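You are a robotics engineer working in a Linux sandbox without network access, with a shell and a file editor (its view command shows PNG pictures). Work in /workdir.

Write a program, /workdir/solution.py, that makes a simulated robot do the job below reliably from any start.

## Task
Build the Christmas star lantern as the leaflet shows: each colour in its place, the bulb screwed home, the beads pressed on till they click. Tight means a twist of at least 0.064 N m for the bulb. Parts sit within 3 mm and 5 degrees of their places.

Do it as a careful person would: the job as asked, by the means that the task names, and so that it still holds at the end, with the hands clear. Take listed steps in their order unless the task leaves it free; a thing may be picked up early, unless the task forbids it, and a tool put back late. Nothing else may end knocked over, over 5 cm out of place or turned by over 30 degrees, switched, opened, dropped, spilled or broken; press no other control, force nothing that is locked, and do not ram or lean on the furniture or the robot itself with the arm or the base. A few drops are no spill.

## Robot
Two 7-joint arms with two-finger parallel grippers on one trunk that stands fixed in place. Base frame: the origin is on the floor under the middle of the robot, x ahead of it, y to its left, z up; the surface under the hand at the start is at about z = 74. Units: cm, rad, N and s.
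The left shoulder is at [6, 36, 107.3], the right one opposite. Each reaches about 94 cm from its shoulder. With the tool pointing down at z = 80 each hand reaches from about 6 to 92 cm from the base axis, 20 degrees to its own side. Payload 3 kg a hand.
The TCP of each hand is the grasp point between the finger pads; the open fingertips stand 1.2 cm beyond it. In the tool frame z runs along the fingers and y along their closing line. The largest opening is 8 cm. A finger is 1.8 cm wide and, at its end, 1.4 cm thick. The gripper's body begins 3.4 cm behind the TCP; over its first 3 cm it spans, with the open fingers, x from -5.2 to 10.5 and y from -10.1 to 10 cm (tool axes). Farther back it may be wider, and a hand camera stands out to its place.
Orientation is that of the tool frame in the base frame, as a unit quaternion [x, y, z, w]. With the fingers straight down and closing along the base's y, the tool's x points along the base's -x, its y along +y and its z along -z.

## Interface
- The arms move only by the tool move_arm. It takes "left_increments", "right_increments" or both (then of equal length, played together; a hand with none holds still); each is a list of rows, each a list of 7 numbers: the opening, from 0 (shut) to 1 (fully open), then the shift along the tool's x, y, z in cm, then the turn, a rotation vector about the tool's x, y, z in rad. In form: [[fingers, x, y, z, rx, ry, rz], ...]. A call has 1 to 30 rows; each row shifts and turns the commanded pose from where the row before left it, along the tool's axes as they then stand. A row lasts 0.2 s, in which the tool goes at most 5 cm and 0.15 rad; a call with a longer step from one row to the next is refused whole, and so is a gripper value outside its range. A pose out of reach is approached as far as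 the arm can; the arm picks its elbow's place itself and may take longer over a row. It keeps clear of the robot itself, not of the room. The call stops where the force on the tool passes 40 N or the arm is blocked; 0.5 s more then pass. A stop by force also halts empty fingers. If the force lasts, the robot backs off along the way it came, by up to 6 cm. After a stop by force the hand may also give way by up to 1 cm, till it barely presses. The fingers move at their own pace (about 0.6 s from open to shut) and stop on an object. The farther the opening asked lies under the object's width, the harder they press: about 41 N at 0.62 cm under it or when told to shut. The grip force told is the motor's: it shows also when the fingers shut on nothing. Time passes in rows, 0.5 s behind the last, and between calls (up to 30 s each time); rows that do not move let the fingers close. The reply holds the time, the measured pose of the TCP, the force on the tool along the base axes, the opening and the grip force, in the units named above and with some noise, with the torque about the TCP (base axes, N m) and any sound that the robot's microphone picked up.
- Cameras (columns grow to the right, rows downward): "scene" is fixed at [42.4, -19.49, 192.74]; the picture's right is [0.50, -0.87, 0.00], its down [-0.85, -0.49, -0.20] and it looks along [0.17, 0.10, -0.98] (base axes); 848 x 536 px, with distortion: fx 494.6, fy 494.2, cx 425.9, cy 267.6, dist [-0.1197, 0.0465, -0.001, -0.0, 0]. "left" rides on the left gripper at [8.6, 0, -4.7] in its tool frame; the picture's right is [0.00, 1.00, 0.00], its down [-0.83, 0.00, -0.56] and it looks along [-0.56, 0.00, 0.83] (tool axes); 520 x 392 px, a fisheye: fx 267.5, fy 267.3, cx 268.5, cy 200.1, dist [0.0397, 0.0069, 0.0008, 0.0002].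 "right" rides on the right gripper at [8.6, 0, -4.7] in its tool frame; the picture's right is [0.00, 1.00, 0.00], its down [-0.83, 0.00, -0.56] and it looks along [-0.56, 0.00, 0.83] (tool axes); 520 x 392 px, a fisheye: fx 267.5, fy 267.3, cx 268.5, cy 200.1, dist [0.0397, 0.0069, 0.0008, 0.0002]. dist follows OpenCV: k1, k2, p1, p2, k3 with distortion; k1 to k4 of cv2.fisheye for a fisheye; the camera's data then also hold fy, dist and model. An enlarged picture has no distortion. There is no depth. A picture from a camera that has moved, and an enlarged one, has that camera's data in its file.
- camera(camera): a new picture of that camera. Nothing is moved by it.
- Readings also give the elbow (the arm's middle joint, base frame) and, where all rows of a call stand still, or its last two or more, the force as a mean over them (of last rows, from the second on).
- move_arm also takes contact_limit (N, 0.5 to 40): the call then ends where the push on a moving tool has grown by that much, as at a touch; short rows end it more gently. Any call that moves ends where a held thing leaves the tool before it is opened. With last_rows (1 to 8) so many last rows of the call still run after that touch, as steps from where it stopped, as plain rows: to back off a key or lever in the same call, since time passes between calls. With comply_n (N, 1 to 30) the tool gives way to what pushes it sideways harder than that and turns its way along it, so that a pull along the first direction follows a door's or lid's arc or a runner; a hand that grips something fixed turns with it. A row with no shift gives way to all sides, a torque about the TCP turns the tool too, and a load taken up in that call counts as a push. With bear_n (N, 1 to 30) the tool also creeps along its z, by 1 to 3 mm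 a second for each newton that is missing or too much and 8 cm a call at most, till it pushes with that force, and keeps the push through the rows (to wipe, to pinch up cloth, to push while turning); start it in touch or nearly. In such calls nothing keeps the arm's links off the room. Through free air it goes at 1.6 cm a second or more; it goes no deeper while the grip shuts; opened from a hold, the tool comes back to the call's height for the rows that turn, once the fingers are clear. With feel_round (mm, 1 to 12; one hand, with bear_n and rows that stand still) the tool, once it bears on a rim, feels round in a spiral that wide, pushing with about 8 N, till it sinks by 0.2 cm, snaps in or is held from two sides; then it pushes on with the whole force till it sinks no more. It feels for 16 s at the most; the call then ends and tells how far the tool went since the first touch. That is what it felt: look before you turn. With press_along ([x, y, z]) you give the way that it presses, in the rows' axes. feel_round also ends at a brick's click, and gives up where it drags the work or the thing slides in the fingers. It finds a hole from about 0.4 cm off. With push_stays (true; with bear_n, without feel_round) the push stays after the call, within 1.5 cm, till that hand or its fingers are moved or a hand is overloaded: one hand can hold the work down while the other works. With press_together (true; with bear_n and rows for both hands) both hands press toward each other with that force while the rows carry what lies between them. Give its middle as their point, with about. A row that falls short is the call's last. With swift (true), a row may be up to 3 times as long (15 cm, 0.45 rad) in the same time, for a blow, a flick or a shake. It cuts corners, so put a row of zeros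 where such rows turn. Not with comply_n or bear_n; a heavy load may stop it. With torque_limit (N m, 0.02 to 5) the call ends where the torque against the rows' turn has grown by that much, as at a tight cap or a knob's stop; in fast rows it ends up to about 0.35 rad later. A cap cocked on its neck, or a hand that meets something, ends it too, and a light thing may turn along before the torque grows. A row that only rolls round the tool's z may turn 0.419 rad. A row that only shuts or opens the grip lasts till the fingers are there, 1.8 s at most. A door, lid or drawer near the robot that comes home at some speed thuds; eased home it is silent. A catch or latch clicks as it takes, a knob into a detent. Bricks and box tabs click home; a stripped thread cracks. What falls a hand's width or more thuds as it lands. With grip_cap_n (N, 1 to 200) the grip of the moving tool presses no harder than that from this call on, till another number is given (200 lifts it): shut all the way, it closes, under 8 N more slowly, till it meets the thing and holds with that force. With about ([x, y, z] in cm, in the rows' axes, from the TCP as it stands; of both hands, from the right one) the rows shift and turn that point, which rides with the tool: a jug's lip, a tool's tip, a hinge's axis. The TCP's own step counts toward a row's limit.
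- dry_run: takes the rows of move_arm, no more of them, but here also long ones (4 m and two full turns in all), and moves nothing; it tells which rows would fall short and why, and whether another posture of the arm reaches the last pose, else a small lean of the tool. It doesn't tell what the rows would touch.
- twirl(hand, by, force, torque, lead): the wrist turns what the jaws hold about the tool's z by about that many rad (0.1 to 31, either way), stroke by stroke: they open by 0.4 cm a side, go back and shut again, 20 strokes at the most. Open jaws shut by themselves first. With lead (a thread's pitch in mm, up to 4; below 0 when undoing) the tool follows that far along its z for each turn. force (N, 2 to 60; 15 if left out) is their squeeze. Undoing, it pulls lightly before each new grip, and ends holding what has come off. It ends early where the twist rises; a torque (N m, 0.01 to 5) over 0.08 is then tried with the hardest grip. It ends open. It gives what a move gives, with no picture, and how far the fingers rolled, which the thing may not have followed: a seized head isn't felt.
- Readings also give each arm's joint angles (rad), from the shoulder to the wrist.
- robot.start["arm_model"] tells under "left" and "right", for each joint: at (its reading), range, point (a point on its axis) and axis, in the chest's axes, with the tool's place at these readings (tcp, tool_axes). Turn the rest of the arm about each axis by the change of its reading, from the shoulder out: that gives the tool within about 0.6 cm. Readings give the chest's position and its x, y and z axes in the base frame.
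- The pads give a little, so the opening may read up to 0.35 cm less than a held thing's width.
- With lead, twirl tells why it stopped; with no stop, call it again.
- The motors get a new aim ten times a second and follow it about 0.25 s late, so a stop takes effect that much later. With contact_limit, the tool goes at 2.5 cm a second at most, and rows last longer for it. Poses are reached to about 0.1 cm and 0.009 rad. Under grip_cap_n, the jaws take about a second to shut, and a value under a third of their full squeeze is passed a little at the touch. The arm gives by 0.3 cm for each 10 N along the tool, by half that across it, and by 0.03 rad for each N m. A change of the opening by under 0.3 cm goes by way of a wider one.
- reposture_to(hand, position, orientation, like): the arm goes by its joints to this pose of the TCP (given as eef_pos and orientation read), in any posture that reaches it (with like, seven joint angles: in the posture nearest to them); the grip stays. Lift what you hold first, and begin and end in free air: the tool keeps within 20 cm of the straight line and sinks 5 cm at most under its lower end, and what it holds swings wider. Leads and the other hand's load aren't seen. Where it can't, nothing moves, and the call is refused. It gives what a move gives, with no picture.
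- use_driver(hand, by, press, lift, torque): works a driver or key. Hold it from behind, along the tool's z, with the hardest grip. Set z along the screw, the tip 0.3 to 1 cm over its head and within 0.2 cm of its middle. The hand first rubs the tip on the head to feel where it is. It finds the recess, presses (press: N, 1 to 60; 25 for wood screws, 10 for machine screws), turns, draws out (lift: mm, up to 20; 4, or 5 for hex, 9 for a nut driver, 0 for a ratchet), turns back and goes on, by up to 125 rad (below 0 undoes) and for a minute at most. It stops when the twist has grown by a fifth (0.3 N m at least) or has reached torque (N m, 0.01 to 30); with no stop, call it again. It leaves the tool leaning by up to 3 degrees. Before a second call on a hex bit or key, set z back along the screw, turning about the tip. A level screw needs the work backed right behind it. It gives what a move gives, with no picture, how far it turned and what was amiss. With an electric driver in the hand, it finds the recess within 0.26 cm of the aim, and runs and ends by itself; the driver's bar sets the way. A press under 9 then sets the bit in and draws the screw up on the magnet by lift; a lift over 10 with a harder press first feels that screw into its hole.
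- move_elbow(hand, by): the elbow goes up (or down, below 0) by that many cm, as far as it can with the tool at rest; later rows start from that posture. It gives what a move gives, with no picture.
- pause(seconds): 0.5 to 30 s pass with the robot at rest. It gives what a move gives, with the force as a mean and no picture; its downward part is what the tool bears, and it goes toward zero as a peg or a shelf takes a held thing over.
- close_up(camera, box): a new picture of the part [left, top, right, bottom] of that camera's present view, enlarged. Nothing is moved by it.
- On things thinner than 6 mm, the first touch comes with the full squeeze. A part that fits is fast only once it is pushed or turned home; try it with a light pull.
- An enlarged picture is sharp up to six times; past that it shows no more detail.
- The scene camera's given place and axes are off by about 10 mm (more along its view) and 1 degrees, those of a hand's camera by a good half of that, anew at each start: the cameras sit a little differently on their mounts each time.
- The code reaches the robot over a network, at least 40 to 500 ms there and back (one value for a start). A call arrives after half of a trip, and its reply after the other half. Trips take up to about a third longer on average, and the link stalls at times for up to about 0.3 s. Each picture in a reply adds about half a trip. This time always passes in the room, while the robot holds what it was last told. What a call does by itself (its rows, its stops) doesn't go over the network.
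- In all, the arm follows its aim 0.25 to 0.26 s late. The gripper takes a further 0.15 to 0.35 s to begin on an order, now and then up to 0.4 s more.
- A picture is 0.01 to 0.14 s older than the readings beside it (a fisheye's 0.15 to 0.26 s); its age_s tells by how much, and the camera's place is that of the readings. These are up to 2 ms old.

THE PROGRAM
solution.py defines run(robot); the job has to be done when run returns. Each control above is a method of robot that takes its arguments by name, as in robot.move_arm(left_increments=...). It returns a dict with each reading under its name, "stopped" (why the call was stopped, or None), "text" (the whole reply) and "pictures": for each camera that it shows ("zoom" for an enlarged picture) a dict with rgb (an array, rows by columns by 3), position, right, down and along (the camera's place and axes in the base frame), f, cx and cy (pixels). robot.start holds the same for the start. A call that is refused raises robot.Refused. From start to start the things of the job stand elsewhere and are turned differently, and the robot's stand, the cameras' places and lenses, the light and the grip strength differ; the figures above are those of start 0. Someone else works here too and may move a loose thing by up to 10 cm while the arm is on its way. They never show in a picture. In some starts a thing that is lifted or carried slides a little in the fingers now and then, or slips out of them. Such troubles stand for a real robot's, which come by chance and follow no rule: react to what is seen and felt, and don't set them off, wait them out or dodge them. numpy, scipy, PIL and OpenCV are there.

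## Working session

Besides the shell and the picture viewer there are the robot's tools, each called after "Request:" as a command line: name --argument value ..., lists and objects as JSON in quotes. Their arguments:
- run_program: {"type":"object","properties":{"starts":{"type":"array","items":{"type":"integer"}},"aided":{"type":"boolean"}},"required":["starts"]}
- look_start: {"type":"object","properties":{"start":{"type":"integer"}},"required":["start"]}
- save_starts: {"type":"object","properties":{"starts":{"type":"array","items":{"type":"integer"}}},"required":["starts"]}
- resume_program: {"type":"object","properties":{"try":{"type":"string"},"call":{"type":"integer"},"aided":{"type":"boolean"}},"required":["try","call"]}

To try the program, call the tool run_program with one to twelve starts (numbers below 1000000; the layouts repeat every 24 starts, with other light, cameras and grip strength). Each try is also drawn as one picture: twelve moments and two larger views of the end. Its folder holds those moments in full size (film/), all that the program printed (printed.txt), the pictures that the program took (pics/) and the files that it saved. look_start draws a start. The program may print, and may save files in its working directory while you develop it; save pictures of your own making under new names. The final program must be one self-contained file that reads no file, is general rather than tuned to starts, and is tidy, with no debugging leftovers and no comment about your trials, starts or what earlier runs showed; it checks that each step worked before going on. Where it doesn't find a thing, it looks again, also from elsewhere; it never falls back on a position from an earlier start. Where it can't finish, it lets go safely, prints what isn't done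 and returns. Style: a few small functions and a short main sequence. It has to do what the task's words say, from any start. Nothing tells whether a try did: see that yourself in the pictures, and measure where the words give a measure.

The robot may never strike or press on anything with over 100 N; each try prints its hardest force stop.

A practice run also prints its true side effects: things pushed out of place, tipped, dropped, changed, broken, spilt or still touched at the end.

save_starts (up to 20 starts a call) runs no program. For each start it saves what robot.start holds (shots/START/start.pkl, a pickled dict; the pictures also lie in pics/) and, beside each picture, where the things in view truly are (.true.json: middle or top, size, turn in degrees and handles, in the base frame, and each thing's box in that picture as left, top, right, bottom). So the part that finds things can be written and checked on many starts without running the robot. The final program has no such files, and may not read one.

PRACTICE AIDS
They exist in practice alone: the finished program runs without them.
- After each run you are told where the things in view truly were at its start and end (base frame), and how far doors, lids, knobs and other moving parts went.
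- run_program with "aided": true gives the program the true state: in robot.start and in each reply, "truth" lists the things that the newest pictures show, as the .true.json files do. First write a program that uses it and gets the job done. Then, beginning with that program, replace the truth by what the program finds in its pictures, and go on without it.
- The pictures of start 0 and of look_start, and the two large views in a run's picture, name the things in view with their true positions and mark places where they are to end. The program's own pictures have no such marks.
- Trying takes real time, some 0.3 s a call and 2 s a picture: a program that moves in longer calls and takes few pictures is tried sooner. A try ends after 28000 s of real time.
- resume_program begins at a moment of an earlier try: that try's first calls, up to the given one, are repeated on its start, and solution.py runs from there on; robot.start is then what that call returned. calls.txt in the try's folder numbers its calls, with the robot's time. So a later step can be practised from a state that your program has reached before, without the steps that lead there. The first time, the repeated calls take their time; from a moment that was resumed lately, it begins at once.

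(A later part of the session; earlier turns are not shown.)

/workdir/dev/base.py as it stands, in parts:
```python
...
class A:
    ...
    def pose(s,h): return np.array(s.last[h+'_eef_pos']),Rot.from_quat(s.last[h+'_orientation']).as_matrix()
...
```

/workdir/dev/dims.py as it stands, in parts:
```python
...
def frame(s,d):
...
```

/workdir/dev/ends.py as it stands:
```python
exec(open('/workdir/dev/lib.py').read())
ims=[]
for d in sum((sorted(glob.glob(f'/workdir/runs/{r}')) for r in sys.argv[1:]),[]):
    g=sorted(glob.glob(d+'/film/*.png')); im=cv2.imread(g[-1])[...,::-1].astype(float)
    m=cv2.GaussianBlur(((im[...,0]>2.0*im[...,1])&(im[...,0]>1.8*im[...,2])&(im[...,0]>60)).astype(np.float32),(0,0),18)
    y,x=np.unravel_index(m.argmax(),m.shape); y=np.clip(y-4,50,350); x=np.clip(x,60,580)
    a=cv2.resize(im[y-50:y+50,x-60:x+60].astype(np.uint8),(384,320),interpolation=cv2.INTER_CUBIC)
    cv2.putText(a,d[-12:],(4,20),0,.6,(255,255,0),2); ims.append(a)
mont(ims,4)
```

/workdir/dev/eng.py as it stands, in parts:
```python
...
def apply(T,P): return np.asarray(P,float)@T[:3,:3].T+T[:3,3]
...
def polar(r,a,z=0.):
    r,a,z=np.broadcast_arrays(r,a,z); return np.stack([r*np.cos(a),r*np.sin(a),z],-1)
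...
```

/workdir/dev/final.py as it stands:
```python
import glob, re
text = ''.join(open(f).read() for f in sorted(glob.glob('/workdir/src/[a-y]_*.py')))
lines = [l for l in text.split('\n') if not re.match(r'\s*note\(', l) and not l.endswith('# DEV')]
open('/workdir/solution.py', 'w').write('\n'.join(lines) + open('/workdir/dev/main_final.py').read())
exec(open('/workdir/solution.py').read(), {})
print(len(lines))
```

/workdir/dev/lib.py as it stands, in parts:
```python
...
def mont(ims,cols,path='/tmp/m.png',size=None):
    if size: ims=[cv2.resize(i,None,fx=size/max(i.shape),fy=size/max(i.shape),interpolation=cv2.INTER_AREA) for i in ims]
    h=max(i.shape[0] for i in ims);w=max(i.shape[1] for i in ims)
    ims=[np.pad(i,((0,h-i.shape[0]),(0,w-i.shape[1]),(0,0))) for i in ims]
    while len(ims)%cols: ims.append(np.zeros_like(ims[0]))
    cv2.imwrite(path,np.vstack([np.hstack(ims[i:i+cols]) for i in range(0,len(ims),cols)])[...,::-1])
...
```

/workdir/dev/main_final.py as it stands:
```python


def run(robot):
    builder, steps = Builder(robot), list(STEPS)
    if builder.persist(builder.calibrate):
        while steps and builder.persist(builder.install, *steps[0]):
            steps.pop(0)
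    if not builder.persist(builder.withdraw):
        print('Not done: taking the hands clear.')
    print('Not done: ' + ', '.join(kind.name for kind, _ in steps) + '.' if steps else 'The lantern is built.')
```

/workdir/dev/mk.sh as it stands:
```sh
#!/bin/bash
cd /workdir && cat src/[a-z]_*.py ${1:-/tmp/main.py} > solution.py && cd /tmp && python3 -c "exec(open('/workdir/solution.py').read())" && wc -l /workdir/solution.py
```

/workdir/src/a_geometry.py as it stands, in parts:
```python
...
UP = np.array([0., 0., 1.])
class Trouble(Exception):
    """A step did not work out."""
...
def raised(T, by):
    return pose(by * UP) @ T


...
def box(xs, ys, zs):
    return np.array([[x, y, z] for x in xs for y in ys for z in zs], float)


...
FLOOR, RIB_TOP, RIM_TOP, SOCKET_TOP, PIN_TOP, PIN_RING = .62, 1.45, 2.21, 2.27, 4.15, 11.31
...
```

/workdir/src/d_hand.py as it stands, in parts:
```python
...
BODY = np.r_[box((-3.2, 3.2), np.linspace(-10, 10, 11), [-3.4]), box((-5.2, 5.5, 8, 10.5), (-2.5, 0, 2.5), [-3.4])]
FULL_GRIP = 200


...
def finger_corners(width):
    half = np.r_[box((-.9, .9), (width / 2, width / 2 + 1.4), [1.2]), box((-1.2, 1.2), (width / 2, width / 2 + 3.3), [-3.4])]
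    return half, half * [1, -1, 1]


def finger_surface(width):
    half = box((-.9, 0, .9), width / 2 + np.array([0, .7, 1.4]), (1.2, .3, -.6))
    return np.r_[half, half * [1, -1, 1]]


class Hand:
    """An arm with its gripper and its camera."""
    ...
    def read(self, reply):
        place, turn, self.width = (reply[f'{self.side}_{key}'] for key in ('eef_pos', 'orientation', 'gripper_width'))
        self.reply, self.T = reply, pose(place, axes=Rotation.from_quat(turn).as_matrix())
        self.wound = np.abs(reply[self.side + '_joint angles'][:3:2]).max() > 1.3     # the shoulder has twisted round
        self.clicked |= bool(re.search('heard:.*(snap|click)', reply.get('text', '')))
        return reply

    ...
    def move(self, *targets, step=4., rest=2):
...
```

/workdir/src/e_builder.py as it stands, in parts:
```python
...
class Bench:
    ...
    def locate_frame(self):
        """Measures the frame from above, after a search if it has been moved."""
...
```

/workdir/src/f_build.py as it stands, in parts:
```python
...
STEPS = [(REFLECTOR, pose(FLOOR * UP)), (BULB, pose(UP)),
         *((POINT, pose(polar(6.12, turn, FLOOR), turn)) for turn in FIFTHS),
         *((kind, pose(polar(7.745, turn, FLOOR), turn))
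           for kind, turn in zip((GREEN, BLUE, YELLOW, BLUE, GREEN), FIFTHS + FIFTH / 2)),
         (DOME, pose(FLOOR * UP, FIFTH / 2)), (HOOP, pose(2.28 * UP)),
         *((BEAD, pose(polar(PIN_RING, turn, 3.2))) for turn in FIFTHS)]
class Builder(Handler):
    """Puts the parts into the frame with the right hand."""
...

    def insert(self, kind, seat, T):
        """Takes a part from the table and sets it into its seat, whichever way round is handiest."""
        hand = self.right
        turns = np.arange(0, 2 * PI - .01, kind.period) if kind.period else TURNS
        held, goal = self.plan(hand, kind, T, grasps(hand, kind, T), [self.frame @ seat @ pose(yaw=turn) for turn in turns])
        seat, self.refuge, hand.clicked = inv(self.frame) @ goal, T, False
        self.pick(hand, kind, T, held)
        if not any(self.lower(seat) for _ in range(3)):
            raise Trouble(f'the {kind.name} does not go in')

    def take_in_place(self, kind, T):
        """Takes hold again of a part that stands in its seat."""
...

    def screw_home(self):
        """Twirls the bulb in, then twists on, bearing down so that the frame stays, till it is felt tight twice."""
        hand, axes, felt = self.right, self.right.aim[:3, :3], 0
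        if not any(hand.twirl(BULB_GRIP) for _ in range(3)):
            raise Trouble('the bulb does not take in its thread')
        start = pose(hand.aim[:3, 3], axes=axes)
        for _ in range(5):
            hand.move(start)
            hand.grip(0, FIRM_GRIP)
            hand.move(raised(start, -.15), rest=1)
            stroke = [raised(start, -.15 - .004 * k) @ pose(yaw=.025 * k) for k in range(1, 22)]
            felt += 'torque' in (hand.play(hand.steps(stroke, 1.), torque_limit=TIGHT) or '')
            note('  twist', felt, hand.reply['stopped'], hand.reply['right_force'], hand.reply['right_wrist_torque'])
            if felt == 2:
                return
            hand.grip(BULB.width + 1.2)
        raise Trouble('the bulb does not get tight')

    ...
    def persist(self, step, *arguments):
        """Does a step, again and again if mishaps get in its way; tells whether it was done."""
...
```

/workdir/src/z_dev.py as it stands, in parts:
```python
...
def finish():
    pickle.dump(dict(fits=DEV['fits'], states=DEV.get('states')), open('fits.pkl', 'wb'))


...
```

Request:
run_program --starts '[177,183,184,185,186,187]'

```text
start 177: the program ran to its end; ended at 1457 s after 701 calls; force stops 0; side effects: none; picture: runs/035_start177/film.png
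truly, at the start (base frame, cm): lantern frame middle [67.6, -11.0, 76.1], turned -92.0 degrees; star point middle [54.6, -28.6, 75.4], turned -96.0 degrees; fan pane middle [76.3, 24.8, 75.4], turned 178.0 degrees; star point middle [54.6, -36.5, 75.4], turned -90.0 degrees; fan pane middle [61.8, 12.9, 75.4], turned -92.0 degrees; star point middle [53.0, -45.9, 75.4], turned -75.0 degrees; fan pane middle [70.3, 13.7, 75.4], turned -86.0 degrees; star point middle [53.8, -61.5, 75.4], turned 129.0 degrees; fan pane middle [84.6, 8.2, 75.4], turned 26.0 degrees; star point middle [51.8, 15.3, 75.4], turned 45.0 degrees; fan pane middle [79.5, 36.6, 75.4], turned -176.0 degrees; shell dome middle [71.5, -45.3, 77.7], turned -65.0 degrees; reflector middle [66.2, 35.2, 74.7], turned -98.0 degrees; hoop middle [73.2, -41.1, 74.4], turned -79.0 degrees; bulb middle [65.3, 26.4, 76.0], turned 34.0 degrees; bead middle [72.4, 4.8, 74.8], turned 87.0 degrees
truly, at the end (base frame, cm): lantern frame middle [67.3, -10.8, 76.1], turned -94.0 degrees; star point middle [72.9, -11.2, 76.0], turned -94.0 degrees; fan pane middle [72.6, -6.4, 76.0], turned -58.0 degrees; star point middle [59.6, -14.5, 76.0], turned 122.0 degrees; fan pane middle [64.0, -2.9, 76.0], turned 14.0 degrees; star point middle [67.5, -17.7, 76.0], turned -166.0 degrees; fan pane middle [57.9, -10.1, 76.0], turned 86.0 degrees; star point middle [60.2, -6.1, 76.0], turned 50.0 degrees; fan pane middle [62.8, -18.0, 76.0], turned 158.0 degrees; star point middle [68.5, -4.0, 76.0], turned -22.0 degrees; fan pane middle [71.9, -15.7, 76.0], turned -130.0 degrees; shell dome middle [65.6, -11.2, 78.3], turned -23.0 degrees; hoop middle [65.8, -10.8, 76.7], turned -94.0 degrees; bead middle [77.1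, -11.5, 78.0], turned 149.0 degrees; bead middle [70.0, -0.2, 78.0], turned 174.0 degrees; bead middle [56.2, -16.7, 78.0], turned 165.0 degrees
Mishap: the right arm did not get there: stopped in row 12 (right hand): the held thing left the tool; the commanded pose is now the measured one.
Mishap: the right arm did not get there: stopped in row 9 (right hand): the held thing left the tool; the commanded pose is now the measured one.
Mishap: the right arm did not get there: stopped in row 10 (right hand): the held thing left the tool; the commanded pose is now the measured one.
Mishap: the right arm did not get there: stopped in row 9 (right hand): the held thing left the tool; the commanded pose is now the measured one.
The lantern is built.

start 183: the program ran to its end; ended at 1277 s after 669 calls; force stops 1, the hardest at 40 N; side effects: none; picture: runs/035_start183/film.png
truly, at the start (base frame, cm): lantern frame middle [64.0, -15.0, 76.1], turned -90.0 degrees; star point middle [45.0, -32.9, 75.4], turned 16.0 degrees; fan pane middle [74.2, 22.0, 75.4], turned -93.0 degrees; star point middle [48.7, -40.7, 75.4], turned -93.0 degrees; fan pane middle [55.7, 4.9, 75.4], turned -83.0 degrees; star point middle [48.7, -49.3, 75.4], turned -91.0 degrees; fan pane middle [63.9, 10.2, 75.4], turned -85.0 degrees; star point middle [47.2, -57.7, 75.4], turned -140.0 degrees; fan pane middle [76.8, 7.5, 75.4], turned -129.0 degrees; star point middle [46.1, 16.4, 75.4], turned -61.0 degrees; fan pane middle [60.7, 25.8, 75.4], turned -178.0 degrees; shell dome middle [66.2, -50.3, 77.7], turned -48.0 degrees; reflector middle [90.1, 15.7, 74.7], turned 92.0 degrees; hoop middle [67.6, -48.7, 74.4], turned -85.0 degrees; bulb middle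 [64.2, 36.1, 76.0], turned 35.0 degrees; bead middle [80.8, 20.5, 74.8], turned 101.0 degrees
truly, at the end (base frame, cm): lantern frame middle [64.0, -15.3, 76.1], turned -90.0 degrees; star point middle [56.6, -19.6, 76.0], turned 126.0 degrees; fan pane middle [68.9, -10.7, 76.0], turned -54.0 degrees; star point middle [56.7, -11.1, 76.0], turned 53.0 degrees; fan pane middle [60.1, -7.8, 76.0], turned 18.0 degrees; star point middle [64.7, -8.5, 76.0], turned -19.0 degrees; fan pane middle [54.6, -15.4, 76.0], turned 90.0 degrees; star point middle [69.8, -15.3, 76.0], turned -90.0 degrees; fan pane middle [60.1, -23.0, 76.0], turned 162.0 degrees; star point middle [64.7, -22.2, 76.0], turned -162.0 degrees; fan pane middle [69.0, -19.9, 76.0], turned -126.0 degrees; shell dome middle [62.4, -15.7, 78.3], turned -18.0 degrees; hoop middle [62.6, -15.4, 76.7], turned -90.0 degrees; bead middle [53.4, -8.6, 78.0], turned -12.0 degrees; bead middle [53.3, -21.9, 78.0], turned 33.0 degrees; bead middle [66.0, -4.6, 78.0], turned 17.0 degrees
Mishap: the right arm did not get there: stopped in row 8 (right hand): the held thing left the tool; the commanded pose is now the measured one.
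Mishap: the right arm did not get there: stopped in row 9 (right hand): the held thing left the tool; the commanded pose is now the measured one.
Mishap: the right arm did not get there: stopped in row 10 (right hand): the held thing left the tool; the commanded pose is now the measured one.
Mishap: the bead is no longer there.
The lantern is built.

start 184: the program ran to its end; ended at 1098 s after 539 calls; force stops 0; side effects: none; picture: runs/035_start184/film.png
truly, at the start (base frame, cm): lantern frame middle [59.4, -19.0, 76.1], turned -87.0 degrees; star point middle [47.9, -37.5, 75.4], turned -146.0 degrees; fan pane middle [84.0, 23.9, 75.4], turned 152.0 degrees; star point middle [49.1, -46.0, 75.4], turned -95.0 degrees; fan pane middle [55.2, 1.8, 75.4], turned -92.0 degrees; star point middle [48.9, -57.2, 75.4], turned -85.0 degrees; fan pane middle [65.2, 1.3, 75.4], turned 95.0 degrees; star point middle [46.7, -71.6, 75.4], turned 178.0 degrees; fan pane middle [86.4, 5.9, 75.4], turned 88.0 degrees; star point middle [48.5, 31.3, 75.4], turned -12.0 degrees; fan pane middle [67.6, 23.3, 75.4], turned -78.0 degrees; shell dome middle [71.5, -54.1, 77.7], turned -87.0 degrees; reflector middle [49.5, 12.3, 74.7], turned -87.0 degrees; hoop middle [68.5, -52.1, 74.4], turned -78.0 degrees; bulb middle [73.7, 2.7, 76.0], turned 36.0 degrees; bead middle [57.7, 30.7, 74.8], turned -117.0 degrees
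truly, at the end (base frame, cm): lantern frame middle [59.4, -19.2, 76.1], turned -88.0 degrees; star point middle [65.1, -19.0, 76.0], turned -88.0 degrees; fan pane middle [64.6, -23.7, 76.0], turned -124.0 degrees; star point middle [59.9, -12.2, 76.0], turned -16.0 degrees; fan pane middle [55.7, -26.9, 76.0], turned 164.0 degrees; star point middle [52.0, -15.2, 76.0], turned 56.0 degrees; fan pane middle [50.0, -19.5, 76.0], turned 92.0 degrees; star point middle [60.3, -26.1, 76.0], turned -160.0 degrees; fan pane middle [55.2, -11.7, 76.0], turned 20.0 degrees; star point middle [52.2, -23.7, 76.0], turned 128.0 degrees; fan pane middle [64.2, -14.4, 76.0], turned -52.0 degrees; shell dome middle [57.7, -19.7, 78.3], turned -16.0 degrees; hoop middle [57.9, -19.2, 76.7], turned -88.0 degrees; bead middle [69.2, -18.9, 78.0], turned -160.0 degrees; bead middle [48.9, -26.2, 78.0], turned 140.0 degrees; bead middle [48.5, -12.9, 78.0], turned 168.0 degrees
Mishap: the right arm did not get there: stopped in row 7 (right hand): the held thing left the tool; the commanded pose is now the measured one.
The lantern is built.

start 185: the program ran to its end; ended at 1070 s after 552 calls; force stops 0; side effects: parol back on the floor; parol reflector on the floor; picture: runs/035_start185/film.png
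truly, at the start (base frame, cm): lantern frame middle [66.1, -26.3, 76.1], turned -89.0 degrees; star point middle [45.9, -37.7, 75.4], turned 92.0 degrees; fan pane middle [80.6, 17.7, 75.4], turned 44.0 degrees; star point middle [50.3, -47.8, 75.4], turned -76.0 degrees; fan pane middle [62.8, 0.5, 75.4], turned -112.0 degrees; star point middle [50.5, -60.0, 75.4], turned -70.0 degrees; fan pane middle [87.1, -0.1, 75.4], turned 151.0 degrees; star point middle [50.7, -68.9, 75.4], turned 112.0 degrees; fan pane middle [72.9, -4.7, 75.4], turned -77.0 degrees; star point middle [51.0, -3.9, 75.4], turned -63.0 degrees; fan pane middle [56.9, 26.4, 75.4], turned 121.0 degrees; shell dome middle [67.8, -55.3, 77.7], turned -67.0 degrees; reflector middle [69.3, 14.8, 74.7], turned -61.0 degrees; hoop middle [70.7, -55.9, 74.4], turned -79.0 degrees; bulb middle [46.6, -11.3, 76.0], turned 119.0 degrees; bead middle [44.6, 7.3, 74.8], turned 71.0 degrees
truly, at the end (base frame, cm): lantern frame middle [-8.5, -61.9, 2.1], turned 13.0 degrees; star point middle [45.9, -37.7, 75.4], turned 92.0 degrees; fan pane middle [80.6, 17.7, 75.4], turned 44.0 degrees; star point middle [61.5, -30.9, 75.4], turned -113.0 degrees; fan pane middle [62.8, 0.5, 75.4], turned -112.0 degrees; star point middle [50.5, -60.0, 75.4], turned -70.0 degrees; fan pane middle [87.1, -0.1, 75.4], turned 151.0 degrees; star point middle [50.7, -68.9, 75.4], turned 112.0 degrees; fan pane middle [72.9, -4.7, 75.4], turned -77.0 degrees; star point middle [51.0, -3.9, 75.4], turned -63.0 degrees; fan pane middle [56.9, 26.4, 75.4], turned 121.0 degrees; shell dome middle [67.8, -55.3, 77.7], turned -67.0 degrees; reflector middle [51.1, -79.0, 0.6], turned 177.0 degrees; hoop middle [70.7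, -55.9, 74.4], turned -79.0 degrees; bulb middle [46.6, -11.3, 76.0], turned 119.0 degrees; bead middle [44.6, 7.3, 74.8], turned 71.0 degrees
Mishap: the reflector is not in its seat.
Mishap: no reflector was made out.
Mishap: no reflector was made out.
Mishap: no reflector was made out.
Mishap: the reflector is no longer there.
Mishap: no reflector was made out.
Mishap: the reflector is no longer there.
Not done: reflector, bulb, star point, star point, star point, star point, star point, green fan pane, blue fan pane, yellow fan pane, blue fan pane, green fan pane, dome, hoop, bead, bead, bead, bead, bead.

start 186: the program ran to its end; ended at 915 s after 461 calls; force stops 0; side effects: none; picture: runs/035_start186/film.png
truly, at the start (base frame, cm): lantern frame middle [68.4, -19.7, 76.1], turned -93.0 degrees; star point middle [49.3, -38.6, 75.4], turned -101.0 degrees; fan pane middle [76.1, 19.1, 75.4], turned -166.0 degrees; star point middle [49.7, -46.2, 75.4], turned -95.0 degrees; fan pane middle [54.8, 2.0, 75.4], turned -93.0 degrees; star point middle [46.5, -57.3, 75.4], turned -93.0 degrees; fan pane middle [65.6, 6.1, 75.4], turned -79.0 degrees; star point middle [47.4, -69.2, 75.4], turned -105.0 degrees; fan pane middle [77.7, 3.5, 75.4], turned -85.0 degrees; star point middle [46.5, -4.0, 75.4], turned 174.0 degrees; fan pane middle [61.2, 23.4, 75.4], turned -122.0 degrees; shell dome middle [68.9, -50.6, 77.7], turned -56.0 degrees; reflector middle [50.7, 28.2, 74.7], turned 159.0 degrees; hoop middle [69.2, -54.4, 74.4], turned -77.0 degrees; bulb middle [45.9, 5.8, 76.0], turned 152.0 degrees; bead middle [52.2, 12.3, 74.8], turned 75.0 degrees
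truly, at the end (base frame, cm): lantern frame middle [68.2, -20.0, 76.1], turned -94.0 degrees; star point middle [60.5, -23.6, 76.0], turned 122.0 degrees; fan pane middle [73.3, -15.7, 76.0], turned -58.0 degrees; star point middle [61.1, -15.1, 76.0], turned 49.0 degrees; fan pane middle [64.8, -12.1, 76.0], turned 13.0 degrees; star point middle [68.3, -26.9, 76.0], turned -167.0 degrees; fan pane middle [58.7, -19.2, 76.0], turned 86.0 degrees; star point middle [69.4, -13.2, 76.0], turned -22.0 degrees; fan pane middle [63.5, -27.1, 76.0], turned 157.0 degrees; star point middle [73.9, -20.4, 76.0], turned -94.0 degrees; fan pane middle [72.7, -24.9, 76.0], turned -130.0 degrees; shell dome middle [66.1, -19.9, 78.3], turned -94.0 degrees; reflector middle [66.6, -19.9, 75.2], turned 75.0 degrees; hoop middle [66.6, -19.8, 76.7], turned -23.0 degrees; bulb middle [66.6, -19.8, 77.0], turned 138.0 degrees; bead middle [77.9, -20.7, 78.0], turned 6.0 degrees
Mishap: the green fan pane is no longer there.
The lantern is built.

start 187: the program ran to its end; ended at 909 s after 427 calls; force stops 0; side effects: none; picture: runs/035_start187/film.png
truly, at the start (base frame, cm): lantern frame middle [67.9, -25.6, 76.1], turned -96.0 degrees; star point middle [47.9, -41.9, 75.4], turned -104.0 degrees; fan pane middle [73.8, 20.5, 75.4], turned 1.0 degrees; star point middle [48.0, -51.5, 75.4], turned -101.0 degrees; fan pane middle [57.1, -3.8, 75.4], turned -87.0 degrees; star point middle [48.4, -59.5, 75.4], turned -76.0 degrees; fan pane middle [64.9, -3.9, 75.4], turned -88.0 degrees; star point middle [55.6, -73.9, 75.4], turned 121.0 degrees; fan pane middle [75.9, -3.5, 75.4], turned -104.0 degrees; star point middle [47.4, -10.0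, 75.4], turned -88.0 degrees; fan pane middle [70.9, 7.4, 75.4], turned -7.0 degrees; shell dome middle [71.0, -57.9, 77.7], turned -68.0 degrees; reflector middle [58.0, 14.0, 74.7], turned 89.0 degrees; hoop middle [69.6, -54.3, 74.4], turned -84.0 degrees; bulb middle [50.6, -0.1, 76.0], turned 83.0 degrees; bead middle [67.2, 15.0, 74.8], turned -157.0 degrees
truly, at the end (base frame, cm): lantern frame middle [67.4, -25.7, 76.1], turned -96.0 degrees; star point middle [59.6, -29.1, 76.0], turned 120.0 degrees; fan pane middle [71.7, -30.9, 76.0], turned -132.0 degrees; star point middle [67.2, -32.6, 76.0], turned -168.0 degrees; fan pane middle [62.6, -32.8, 76.0], turned 156.0 degrees; star point middle [60.5, -20.8, 76.0], turned 48.0 degrees; fan pane middle [58.0, -24.7, 76.0], turned 84.0 degrees; star point middle [73.1, -26.3, 76.0], turned -96.0 degrees; fan pane middle [64.2, -17.7, 76.0], turned 12.0 degrees; star point middle [68.8, -18.9, 76.0], turned -24.0 degrees; fan pane middle [72.8, -21.5, 76.0], turned -60.0 degrees; shell dome middle [65.6, -26.0, 78.3], turned -24.0 degrees; hoop middle [65.9, -25.6, 76.7], turned -96.0 degrees; bead middle [77.1, -26.8, 78.0], turned 155.0 degrees; bead middle [56.0, -31.2, 78.0], turned -60.0 degrees; bead middle [57.4, -18.0, 78.0], turned -3.0 degrees
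The lantern is built.
```

View /workdir/runs/035_start185/film.png

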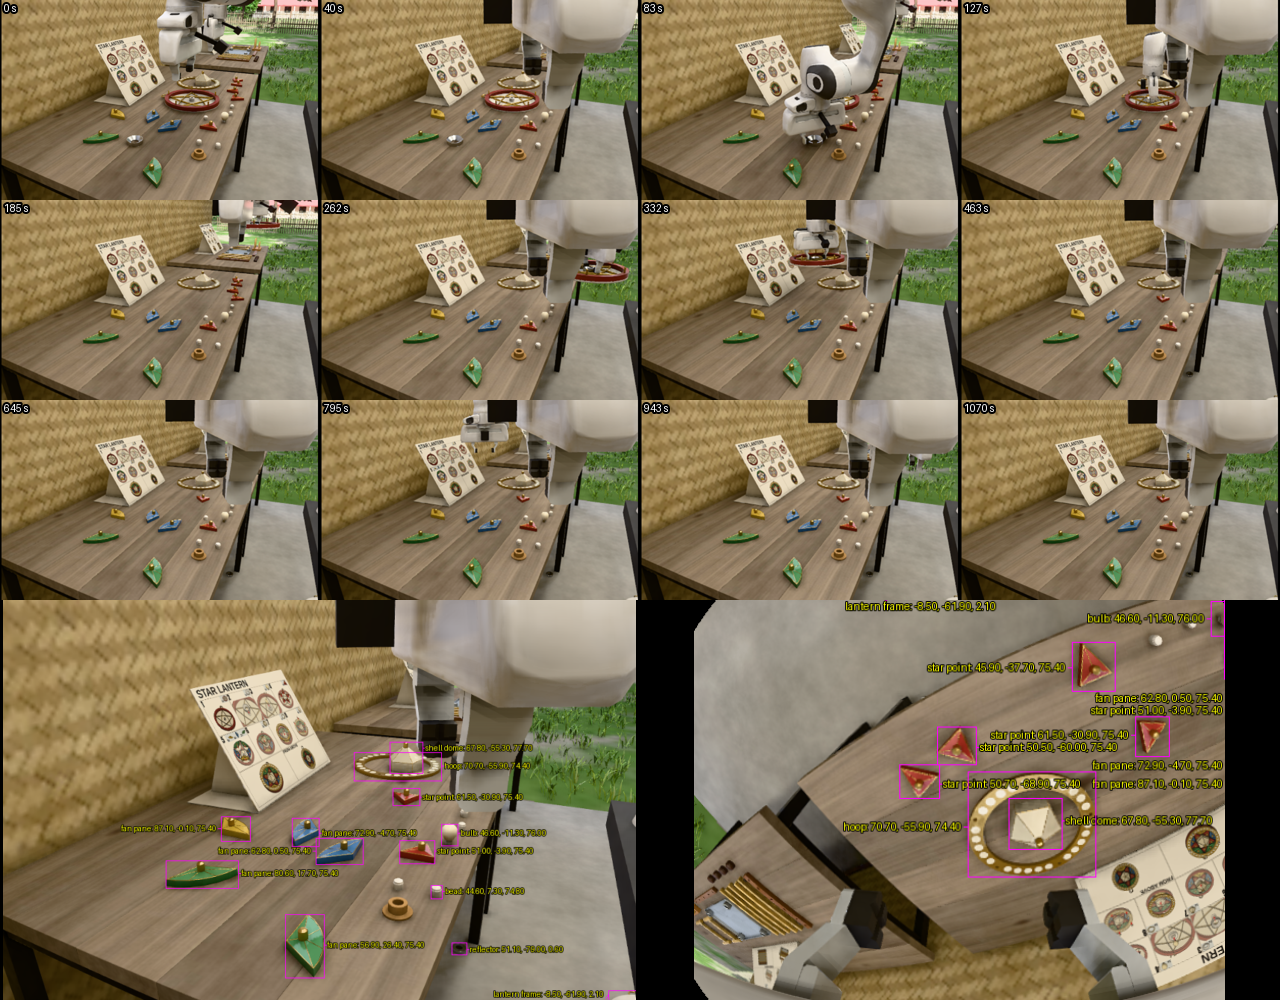

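```bash
cd /workdir && cp solution.py dev/final_035.py; sed -n 1,80p runs/035_start185/calls.txt | paste - - - - ; ls runs/035_start185/pics | grep png | head -40 | tr '\n' ' '; ls runs/035_start185/film; cat dev/zooms.py
```

```text
1 3.4 s move_arm	2 5.3 s move_arm	3 5.4 s camera	4 7.7 s move_arm
5 7.7 s camera	6 10.5 s move_arm	7 10.6 s camera	8 12.8 s move_arm
9 16.6 s move_arm	10 17.7 s pause	11 18.9 s move_arm	12 18.9 s camera
13 21.5 s move_arm	14 22.7 s pause	15 22.7 s camera	16 25.1 s move_arm
17 25.2 s camera	18 32.0 s move_arm	19 33.2 s pause	20 34.3 s move_arm
21 34.4 s close_up	22 39.5 s move_arm	23 40.7 s pause	24 41.9 s move_arm
25 45.2 s move_arm	26 46.4 s pause	27 47.5 s move_arm	28 47.6 s close_up
29 53.1 s move_arm	30 54.3 s pause	31 55.4 s move_arm	32 55.5 s close_up
33 59.9 s move_arm	34 59.9 s close_up	35 63.8 s move_arm	36 67.3 s move_arm
37 67.4 s camera	38 68.1 s close_up	39 70.5 s move_arm	40 70.5 s close_up
41 71.7 s move_arm	42 73.6 s move_arm	43 75.2 s move_arm	44 78.0 s move_arm
45 78.1 s close_up	46 83.4 s move_arm	47 84.8 s move_arm	48 86.2 s move_arm
49 90.0 s move_arm	50 91.1 s pause	51 92.3 s move_arm	52 96.7 s move_arm
53 97.9 s pause	54 99.0 s move_arm	55 99.2 s camera	56 99.9 s close_up
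57 102.4 s move_arm	58 102.5 s close_up	59 103.7 s move_arm	60 105.4 s move_arm
61 107.1 s move_arm	62 111.2 s move_arm	63 111.3 s close_up	64 112.7 s move_arm
65 114.2 s move_arm	66 115.2 s move_arm	67 116.1 s move_arm	68 117.1 s move_arm
69 118.2 s pause	70 119.2 s move_arm	71 121.4 s move_arm	72 126.8 s move_arm
73 128.1 s move_arm	74 129.5 s move_arm	75 130.6 s pause	76 131.8 s move_arm
77 131.8 s close_up	78 134.3 s move_arm	79 135.5 s pause	80 136.6 s move_arm
000_left.png 000_right.png 000_scene.png 004_right.png 006_right.png 009_right.png 015_left.png 019_left.png 021_left.png 026_zoom.png 035_zoom.png 040_zoom.png 043_zoom.png 047_left.png 048_zoom.png 050_zoom.png 056_zoom.png 069_right.png 070_zoom.png 073_zoom.png 079_zoom.png 095_zoom.png 100_zoom.png 102_zoom.png 105_zoom.png 108_right.png 112_right.png 117_right.png 121_right.png 126_left.png 128_left.png 131_left.png 137_right.png 138_zoom.png 140_right.png 141_zoom.png 143_right.png 144_zoom.png 149_right.png 150_zoom.png 00_0s.png
01_40s.png
02_83s.png
03_127s.png
04_185s.png
05_262s.png
06_332s.png
07_463s.png
08_645s.png
09_795s.png
10_943s.png
11_1070s.png
exec(open('/workdir/dev/lib.py').read())
ims=[]
for a in sys.argv[1:]:
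    r,lo,hi=a.split(':')
    f=sorted(glob.glob(f'/workdir/runs/{r}/pics/*zoom*.png'),key=lambda f:int(os.path.basename(f).split('_')[0]))
    for i,x in list(enumerate(f))[int(lo):int(hi)]:
        im=cv2.resize(cv2.imread(x)[...,::-1],(240,240),interpolation=cv2.INTER_AREA); cv2.putText(im,f'{r[-3:]} {i} '+os.path.basename(x)[:3],(4,16),0,.5,(255,255,0),1); ims.append(im)
mont(ims,8)
```

```bash
cd /workdir && python3 - <<'E'
exec(open('/workdir/dev/lib.py').read())
d='runs/035_start185/'
ims=[cv2.imread(d+f'pics/{n}_zoom.png')[...,::-1] for n in ('048','050','056','070','073','079','095','100')]
ims.append(cv2.imread(d+'film/03_127s.png')[90:270,290:470,::-1])
mont(ims,3,size=500)
for n in ('056','073','079','095'): print(n,open(d+f'pics/{n}_zoom.json').read().replace('\n','').replace(' ',''))
E
```

```text
056 {"position":[51.11,15.31,82.75],"right":[0.6418,0.7669,0.0032],"down":[0.6332,-0.5322,0.562],"along":[0.4327,-0.3588,-0.827],"f":429.8,"cx":262.1,"cy":168.2,"age_s":0.199}
073 {"position":[53.67,2.17,85.31],"right":[-0.8665,0.4993,0.0041],"down":[0.4151,0.7156,0.5619],"along":[0.2776,0.4885,-0.8272],"f":823.8,"cx":266.7,"cy":227.5,"age_s":0.199}
079 {"position":[56.84,-29.73,83.8],"right":[-0.3744,0.9273,0.002],"down":[0.7677,0.3087,0.5615],"along":[0.5201,0.2118,-0.8274],"f":529.4,"cx":253.2,"cy":160.1,"age_s":0.201}
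095 {"position":[56.53,-29.51,85.51],"right":[-0.3751,0.927,0.0116],"down":[0.7689,0.3041,0.5625],"along":[0.5178,0.2199,-0.8267],"f":469.6,"cx":276.3,"cy":252.9,"age_s":0.22}
```

View /tmp/m.png

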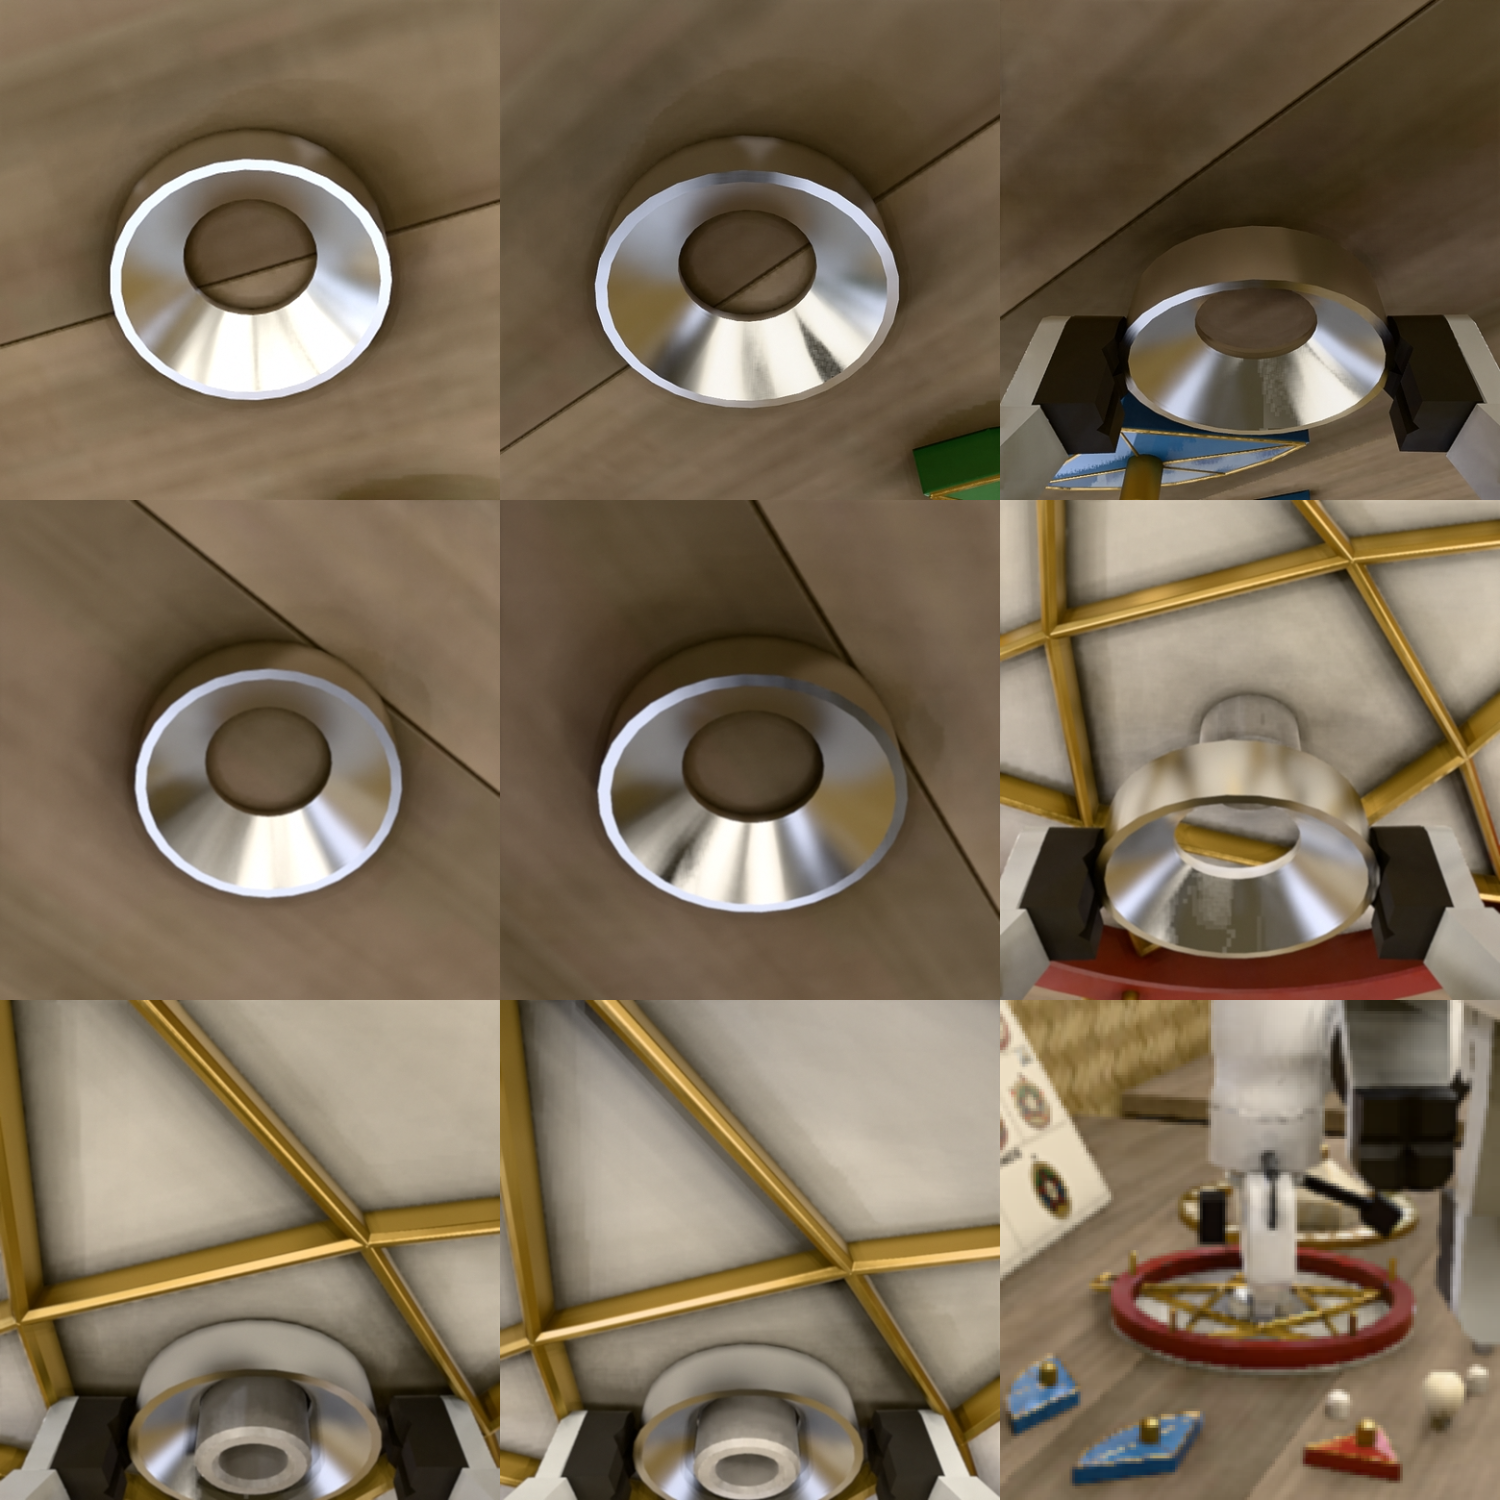

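```bash
cd /workdir && python3 - <<'E'
def sub(path, old, new):
    s = open(path).read(); assert s.count(old) == 1, (path, old); open(path, 'w').write(s.replace(old, new))
sub('src/f_build.py', '''    def screw_home(self):
''', '''    def clear_ribs(self):
        """Brings the fingertips up over the ribs, between which they would jam as they open."""
        for _ in range(4):
            sunk = self.frame[2, 3] + RIB_TOP + .1 - apply(self.right.T, FINGERTIP * UP)[2]
            if sunk < 0:
                return
            self.right.move(raised(self.right.aim, sunk + .05))
        raise Trouble('the fingers do not come clear of the ribs')

    def screw_home(self):
''')
sub('src/f_build.py', '''            raise Trouble(f'the {kind.name} does not go in')
''', '''            raise Trouble(f'the {kind.name} does not go in')
        self.clear_ribs()
''')
s=open('src/f_build.py').read()
i=s.index('    def clear_ribs'); j=s.index('    def screw_home'); block=s[i:j]
s=s[:i]+s[j:]; s=s.replace('    def insert(self', block+'    def insert(self'); open('src/f_build.py','w').write(s)
sub('src/d_hand.py', "FULL_GRIP = 200\n", "FULL_GRIP, FINGERTIP = 200, 1.2\n")
sub('src/d_hand.py', "    half = np.r_[box((-.9, .9), (width / 2, width / 2 + 1.4), [1.2]), box((-1.2, 1.2), (width / 2, width / 2 + 3.3), [-3.4])]",
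 "    half = np.r_[box((-.9, .9), (width / 2, width / 2 + 1.4), [FINGERTIP]),\n                 box((-1.2, 1.2), (width / 2, width / 2 + 3.3), [-3.4])]")
sub('src/d_hand.py', "(1.2, .3, -.6))", "(FINGERTIP, .3, -.6))")
E
cat > dev/main_refl.py <<'E'


def run(robot):
    b = Builder(Spy(robot))
    settle, search, clear = Hand.settle, Hand.search, Builder.clear_ribs
    angle = 100 * sum(robot.start['left_eef_pos'])
    Hand.settle = lambda self, target, points: settle(self, pose(polar(.2, angle)) @ target, points)
    tips = lambda: round(b.right.T[2, 3] - 1.2 - b.frame[2, 3], 2)

    def search_(self, *a):
        z = tips()
        search(self, *a)
        print('search: tips', z, '->', tips())

    def clear_(self):
        z = tips()
        clear(self)
        print('clear: tips', z, '->', tips())
    Hand.search, Builder.clear_ribs = search_, clear_
    try:
        if b.persist(b.calibrate):
            print(b.persist(b.install, *STEPS[0]))
            b.locate_frame()
    except Exception:
        print(traceback.format_exc()[-400:])
    finish()
E
dev/mk.sh dev/main_refl.py
```

```text
1683 /workdir/solution.py
```

Request:
run_program --starts '[185,184,186,187]'

```text
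start 185: the program ran to its end; ended at 148 s after 78 calls; force stops 0; side effects: none; picture: runs/036_start185/film.png
truly, at the start (base frame, cm): lantern frame middle [66.1, -26.3, 76.1], turned -89.0 degrees; star point middle [45.9, -37.7, 75.4], turned 92.0 degrees; fan pane middle [80.6, 17.7, 75.4], turned 44.0 degrees; star point middle [50.3, -47.8, 75.4], turned -76.0 degrees; fan pane middle [62.8, 0.5, 75.4], turned -112.0 degrees; star point middle [50.5, -60.0, 75.4], turned -70.0 degrees; fan pane middle [87.1, -0.1, 75.4], turned 151.0 degrees; star point middle [50.7, -68.9, 75.4], turned 112.0 degrees; fan pane middle [72.9, -4.7, 75.4], turned -77.0 degrees; star point middle [51.0, -3.9, 75.4], turned -63.0 degrees; fan pane middle [56.9, 26.4, 75.4], turned 121.0 degrees; shell dome middle [67.8, -55.3, 77.7], turned -67.0 degrees; reflector middle [69.3, 14.8, 74.7], turned -61.0 degrees; hoop middle [70.7, -55.9, 74.4], turned -79.0 degrees; bulb middle [46.6, -11.3, 76.0], turned 119.0 degrees; bead middle [44.6, 7.3, 74.8], turned 71.0 degrees
truly, at the end (base frame, cm): lantern frame middle [65.8, -26.0, 76.1], turned -91.0 degrees; star point middle [45.9, -37.7, 75.4], turned 92.0 degrees; fan pane middle [80.6, 17.7, 75.4], turned 44.0 degrees; star point middle [50.3, -47.8, 75.4], turned -76.0 degrees; fan pane middle [62.8, 0.5, 75.4], turned -112.0 degrees; star point middle [50.5, -60.0, 75.4], turned -70.0 degrees; fan pane middle [87.1, -0.1, 75.4], turned 151.0 degrees; star point middle [50.7, -68.9, 75.4], turned 112.0 degrees; fan pane middle [72.9, -4.7, 75.4], turned -77.0 degrees; star point middle [51.0, -3.9, 75.4], turned -63.0 degrees; fan pane middle [56.9, 26.4, 75.4], turned 121.0 degrees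; shell dome middle [67.8, -55.3, 77.7], turned -67.0 degrees; reflector middle [64.3, -26.0, 75.2], turned -89.0 degrees; hoop middle [70.7, -55.9, 74.4], turned -79.0 degrees; bulb middle [46.6, -11.3, 76.0], turned 119.0 degrees; bead middle [44.6, 7.3, 74.8], turned 71.0 degrees
search: tips 2.48 -> 1.04
clear: tips 1.04 -> 1.63
True

start 184: the program ran to its end; ended at 103 s after 47 calls; force stops 0; side effects: none; picture: runs/036_start184/film.png
truly, at the start (base frame, cm): lantern frame middle [59.4, -19.0, 76.1], turned -87.0 degrees; star point middle [47.9, -37.5, 75.4], turned -146.0 degrees; fan pane middle [84.0, 23.9, 75.4], turned 152.0 degrees; star point middle [49.1, -46.0, 75.4], turned -95.0 degrees; fan pane middle [55.2, 1.8, 75.4], turned -92.0 degrees; star point middle [48.9, -57.2, 75.4], turned -85.0 degrees; fan pane middle [65.2, 1.3, 75.4], turned 95.0 degrees; star point middle [46.7, -71.6, 75.4], turned 178.0 degrees; fan pane middle [86.4, 5.9, 75.4], turned 88.0 degrees; star point middle [48.5, 31.3, 75.4], turned -12.0 degrees; fan pane middle [67.6, 23.3, 75.4], turned -78.0 degrees; shell dome middle [71.5, -54.1, 77.7], turned -87.0 degrees; reflector middle [49.5, 12.3, 74.7], turned -87.0 degrees; hoop middle [68.5, -52.1, 74.4], turned -78.0 degrees; bulb middle [73.7, 2.7, 76.0], turned 36.0 degrees; bead middle [57.7, 30.7, 74.8], turned -117.0 degrees
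truly, at the end (base frame, cm): lantern frame middle [59.7, -19.0, 76.1], turned -87.0 degrees; star point middle [47.9, -37.5, 75.4], turned -146.0 degrees; fan pane middle [84.0, 23.9, 75.4], turned 152.0 degrees; star point middle [49.1, -46.0, 75.4], turned -95.0 degrees; fan pane middle [55.2, 1.8, 75.4], turned -92.0 degrees; star point middle [48.9, -57.2, 75.4], turned -85.0 degrees; fan pane middle [65.2, 1.3, 75.4], turned 95.0 degrees; star point middle [46.7, -71.6, 75.4], turned 178.0 degrees; fan pane middle [86.4, 5.9, 75.4], turned 88.0 degrees; star point middle [48.5, 31.3, 75.4], turned -12.0 degrees; fan pane middle [67.6, 23.3, 75.4], turned -78.0 degrees; shell dome middle [71.5, -54.1, 77.7], turned -87.0 degrees; reflector middle [58.2, -19.0, 75.2], turned -134.0 degrees; hoop middle [68.5, -52.1, 74.4], turned -78.0 degrees; bulb middle [73.7, 2.7, 76.0], turned 36.0 degrees; bead middle [57.7, 30.7, 74.8], turned -117.0 degrees
search: tips 2.73 -> 1.32
clear: tips 1.32 -> 1.9
True

start 186: the program ran to its end; ended at 139 s after 64 calls; force stops 0; side effects: none; picture: runs/036_start186/film.png
truly, at the start (base frame, cm): lantern frame middle [68.4, -19.7, 76.1], turned -93.0 degrees; star point middle [49.3, -38.6, 75.4], turned -101.0 degrees; fan pane middle [76.1, 19.1, 75.4], turned -166.0 degrees; star point middle [49.7, -46.2, 75.4], turned -95.0 degrees; fan pane middle [54.8, 2.0, 75.4], turned -93.0 degrees; star point middle [46.5, -57.3, 75.4], turned -93.0 degrees; fan pane middle [65.6, 6.1, 75.4], turned -79.0 degrees; star point middle [47.4, -69.2, 75.4], turned -105.0 degrees; fan pane middle [77.7, 3.5, 75.4], turned -85.0 degrees; star point middle [46.5, -4.0, 75.4], turned 174.0 degrees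; fan pane middle [61.2, 23.4, 75.4], turned -122.0 degrees; shell dome middle [68.9, -50.6, 77.7], turned -56.0 degrees; reflector middle [50.7, 28.2, 74.7], turned 159.0 degrees; hoop middle [69.2, -54.4, 74.4], turned -77.0 degrees; bulb middle [45.9, 5.8, 76.0], turned 152.0 degrees; bead middle [52.2, 12.3, 74.8], turned 75.0 degrees
truly, at the end (base frame, cm): lantern frame middle [68.7, -19.7, 76.1], turned -94.0 degrees; star point middle [49.3, -38.6, 75.4], turned -101.0 degrees; fan pane middle [76.1, 19.1, 75.4], turned -166.0 degrees; star point middle [49.7, -46.2, 75.4], turned -95.0 degrees; fan pane middle [54.8, 2.0, 75.4], turned -93.0 degrees; star point middle [46.5, -57.3, 75.4], turned -93.0 degrees; fan pane middle [65.6, 6.1, 75.4], turned -79.0 degrees; star point middle [47.4, -69.2, 75.4], turned -105.0 degrees; fan pane middle [77.7, 3.5, 75.4], turned -85.0 degrees; star point middle [46.5, -4.0, 75.4], turned 174.0 degrees; fan pane middle [61.2, 23.4, 75.4], turned -122.0 degrees; shell dome middle [68.9, -50.6, 77.7], turned -56.0 degrees; reflector middle [67.2, -19.5, 75.2], turned 80.0 degrees; hoop middle [69.2, -54.4, 74.4], turned -77.0 degrees; bulb middle [45.9, 5.8, 76.0], turned 152.0 degrees; bead middle [52.2, 12.3, 74.8], turned 75.0 degrees
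search: tips 2.88 -> 1.3
clear: tips 1.3 -> 1.86
True

start 187: the program ran to its end; ended at 90 s after 43 calls; force stops 0; side effects: none; picture: runs/036_start187/film.png
truly, at the start (base frame, cm): lantern frame middle [67.9, -25.6, 76.1], turned -96.0 degrees; star point middle [47.9, -41.9, 75.4], turned -104.0 degrees; fan pane middle [73.8, 20.5, 75.4], turned 1.0 degrees; star point middle [48.0, -51.5, 75.4], turned -101.0 degrees; fan pane middle [57.1, -3.8, 75.4], turned -87.0 degrees; star point middle [48.4, -59.5, 75.4], turned -76.0 degrees; fan pane middle [64.9, -3.9, 75.4], turned -88.0 degrees; star point middle [55.6, -73.9, 75.4], turned 121.0 degrees; fan pane middle [75.9, -3.5, 75.4], turned -104.0 degrees; star point middle [47.4, -10.0, 75.4], turned -88.0 degrees; fan pane middle [70.9, 7.4, 75.4], turned -7.0 degrees; shell dome middle [71.0, -57.9, 77.7], turned -68.0 degrees; reflector middle [58.0, 14.0, 74.7], turned 89.0 degrees; hoop middle [69.6, -54.3, 74.4], turned -84.0 degrees; bulb middle [50.6, -0.1, 76.0], turned 83.0 degrees; bead middle [67.2, 15.0, 74.8], turned -157.0 degrees
truly, at the end (base frame, cm): lantern frame middle [67.9, -25.6, 76.1], turned -96.0 degrees; star point middle [47.9, -41.9, 75.4], turned -104.0 degrees; fan pane middle [73.8, 20.5, 75.4], turned 1.0 degrees; star point middle [48.0, -51.5, 75.4], turned -101.0 degrees; fan pane middle [57.1, -3.8, 75.4], turned -87.0 degrees; star point middle [48.4, -59.5, 75.4], turned -76.0 degrees; fan pane middle [64.9, -3.9, 75.4], turned -88.0 degrees; star point middle [55.6, -73.9, 75.4], turned 121.0 degrees; fan pane middle [75.9, -3.5, 75.4], turned -104.0 degrees; star point middle [47.4, -10.0, 75.4], turned -88.0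 degrees; fan pane middle [70.9, 7.4, 75.4], turned -7.0 degrees; shell dome middle [71.0, -57.9, 77.7], turned -68.0 degrees; reflector middle [66.3, -25.3, 75.2], turned 53.0 degrees; hoop middle [69.6, -54.3, 74.4], turned -84.0 degrees; bulb middle [50.6, -0.1, 76.0], turned 83.0 degrees; bead middle [67.2, 15.0, 74.8], turned -157.0 degrees
clear: tips 1.53 -> 1.55
True
```

```bash
cd /workdir && python3 dev/final.py; python3 dev/ends.py '035_*'
```

```text
1478
```

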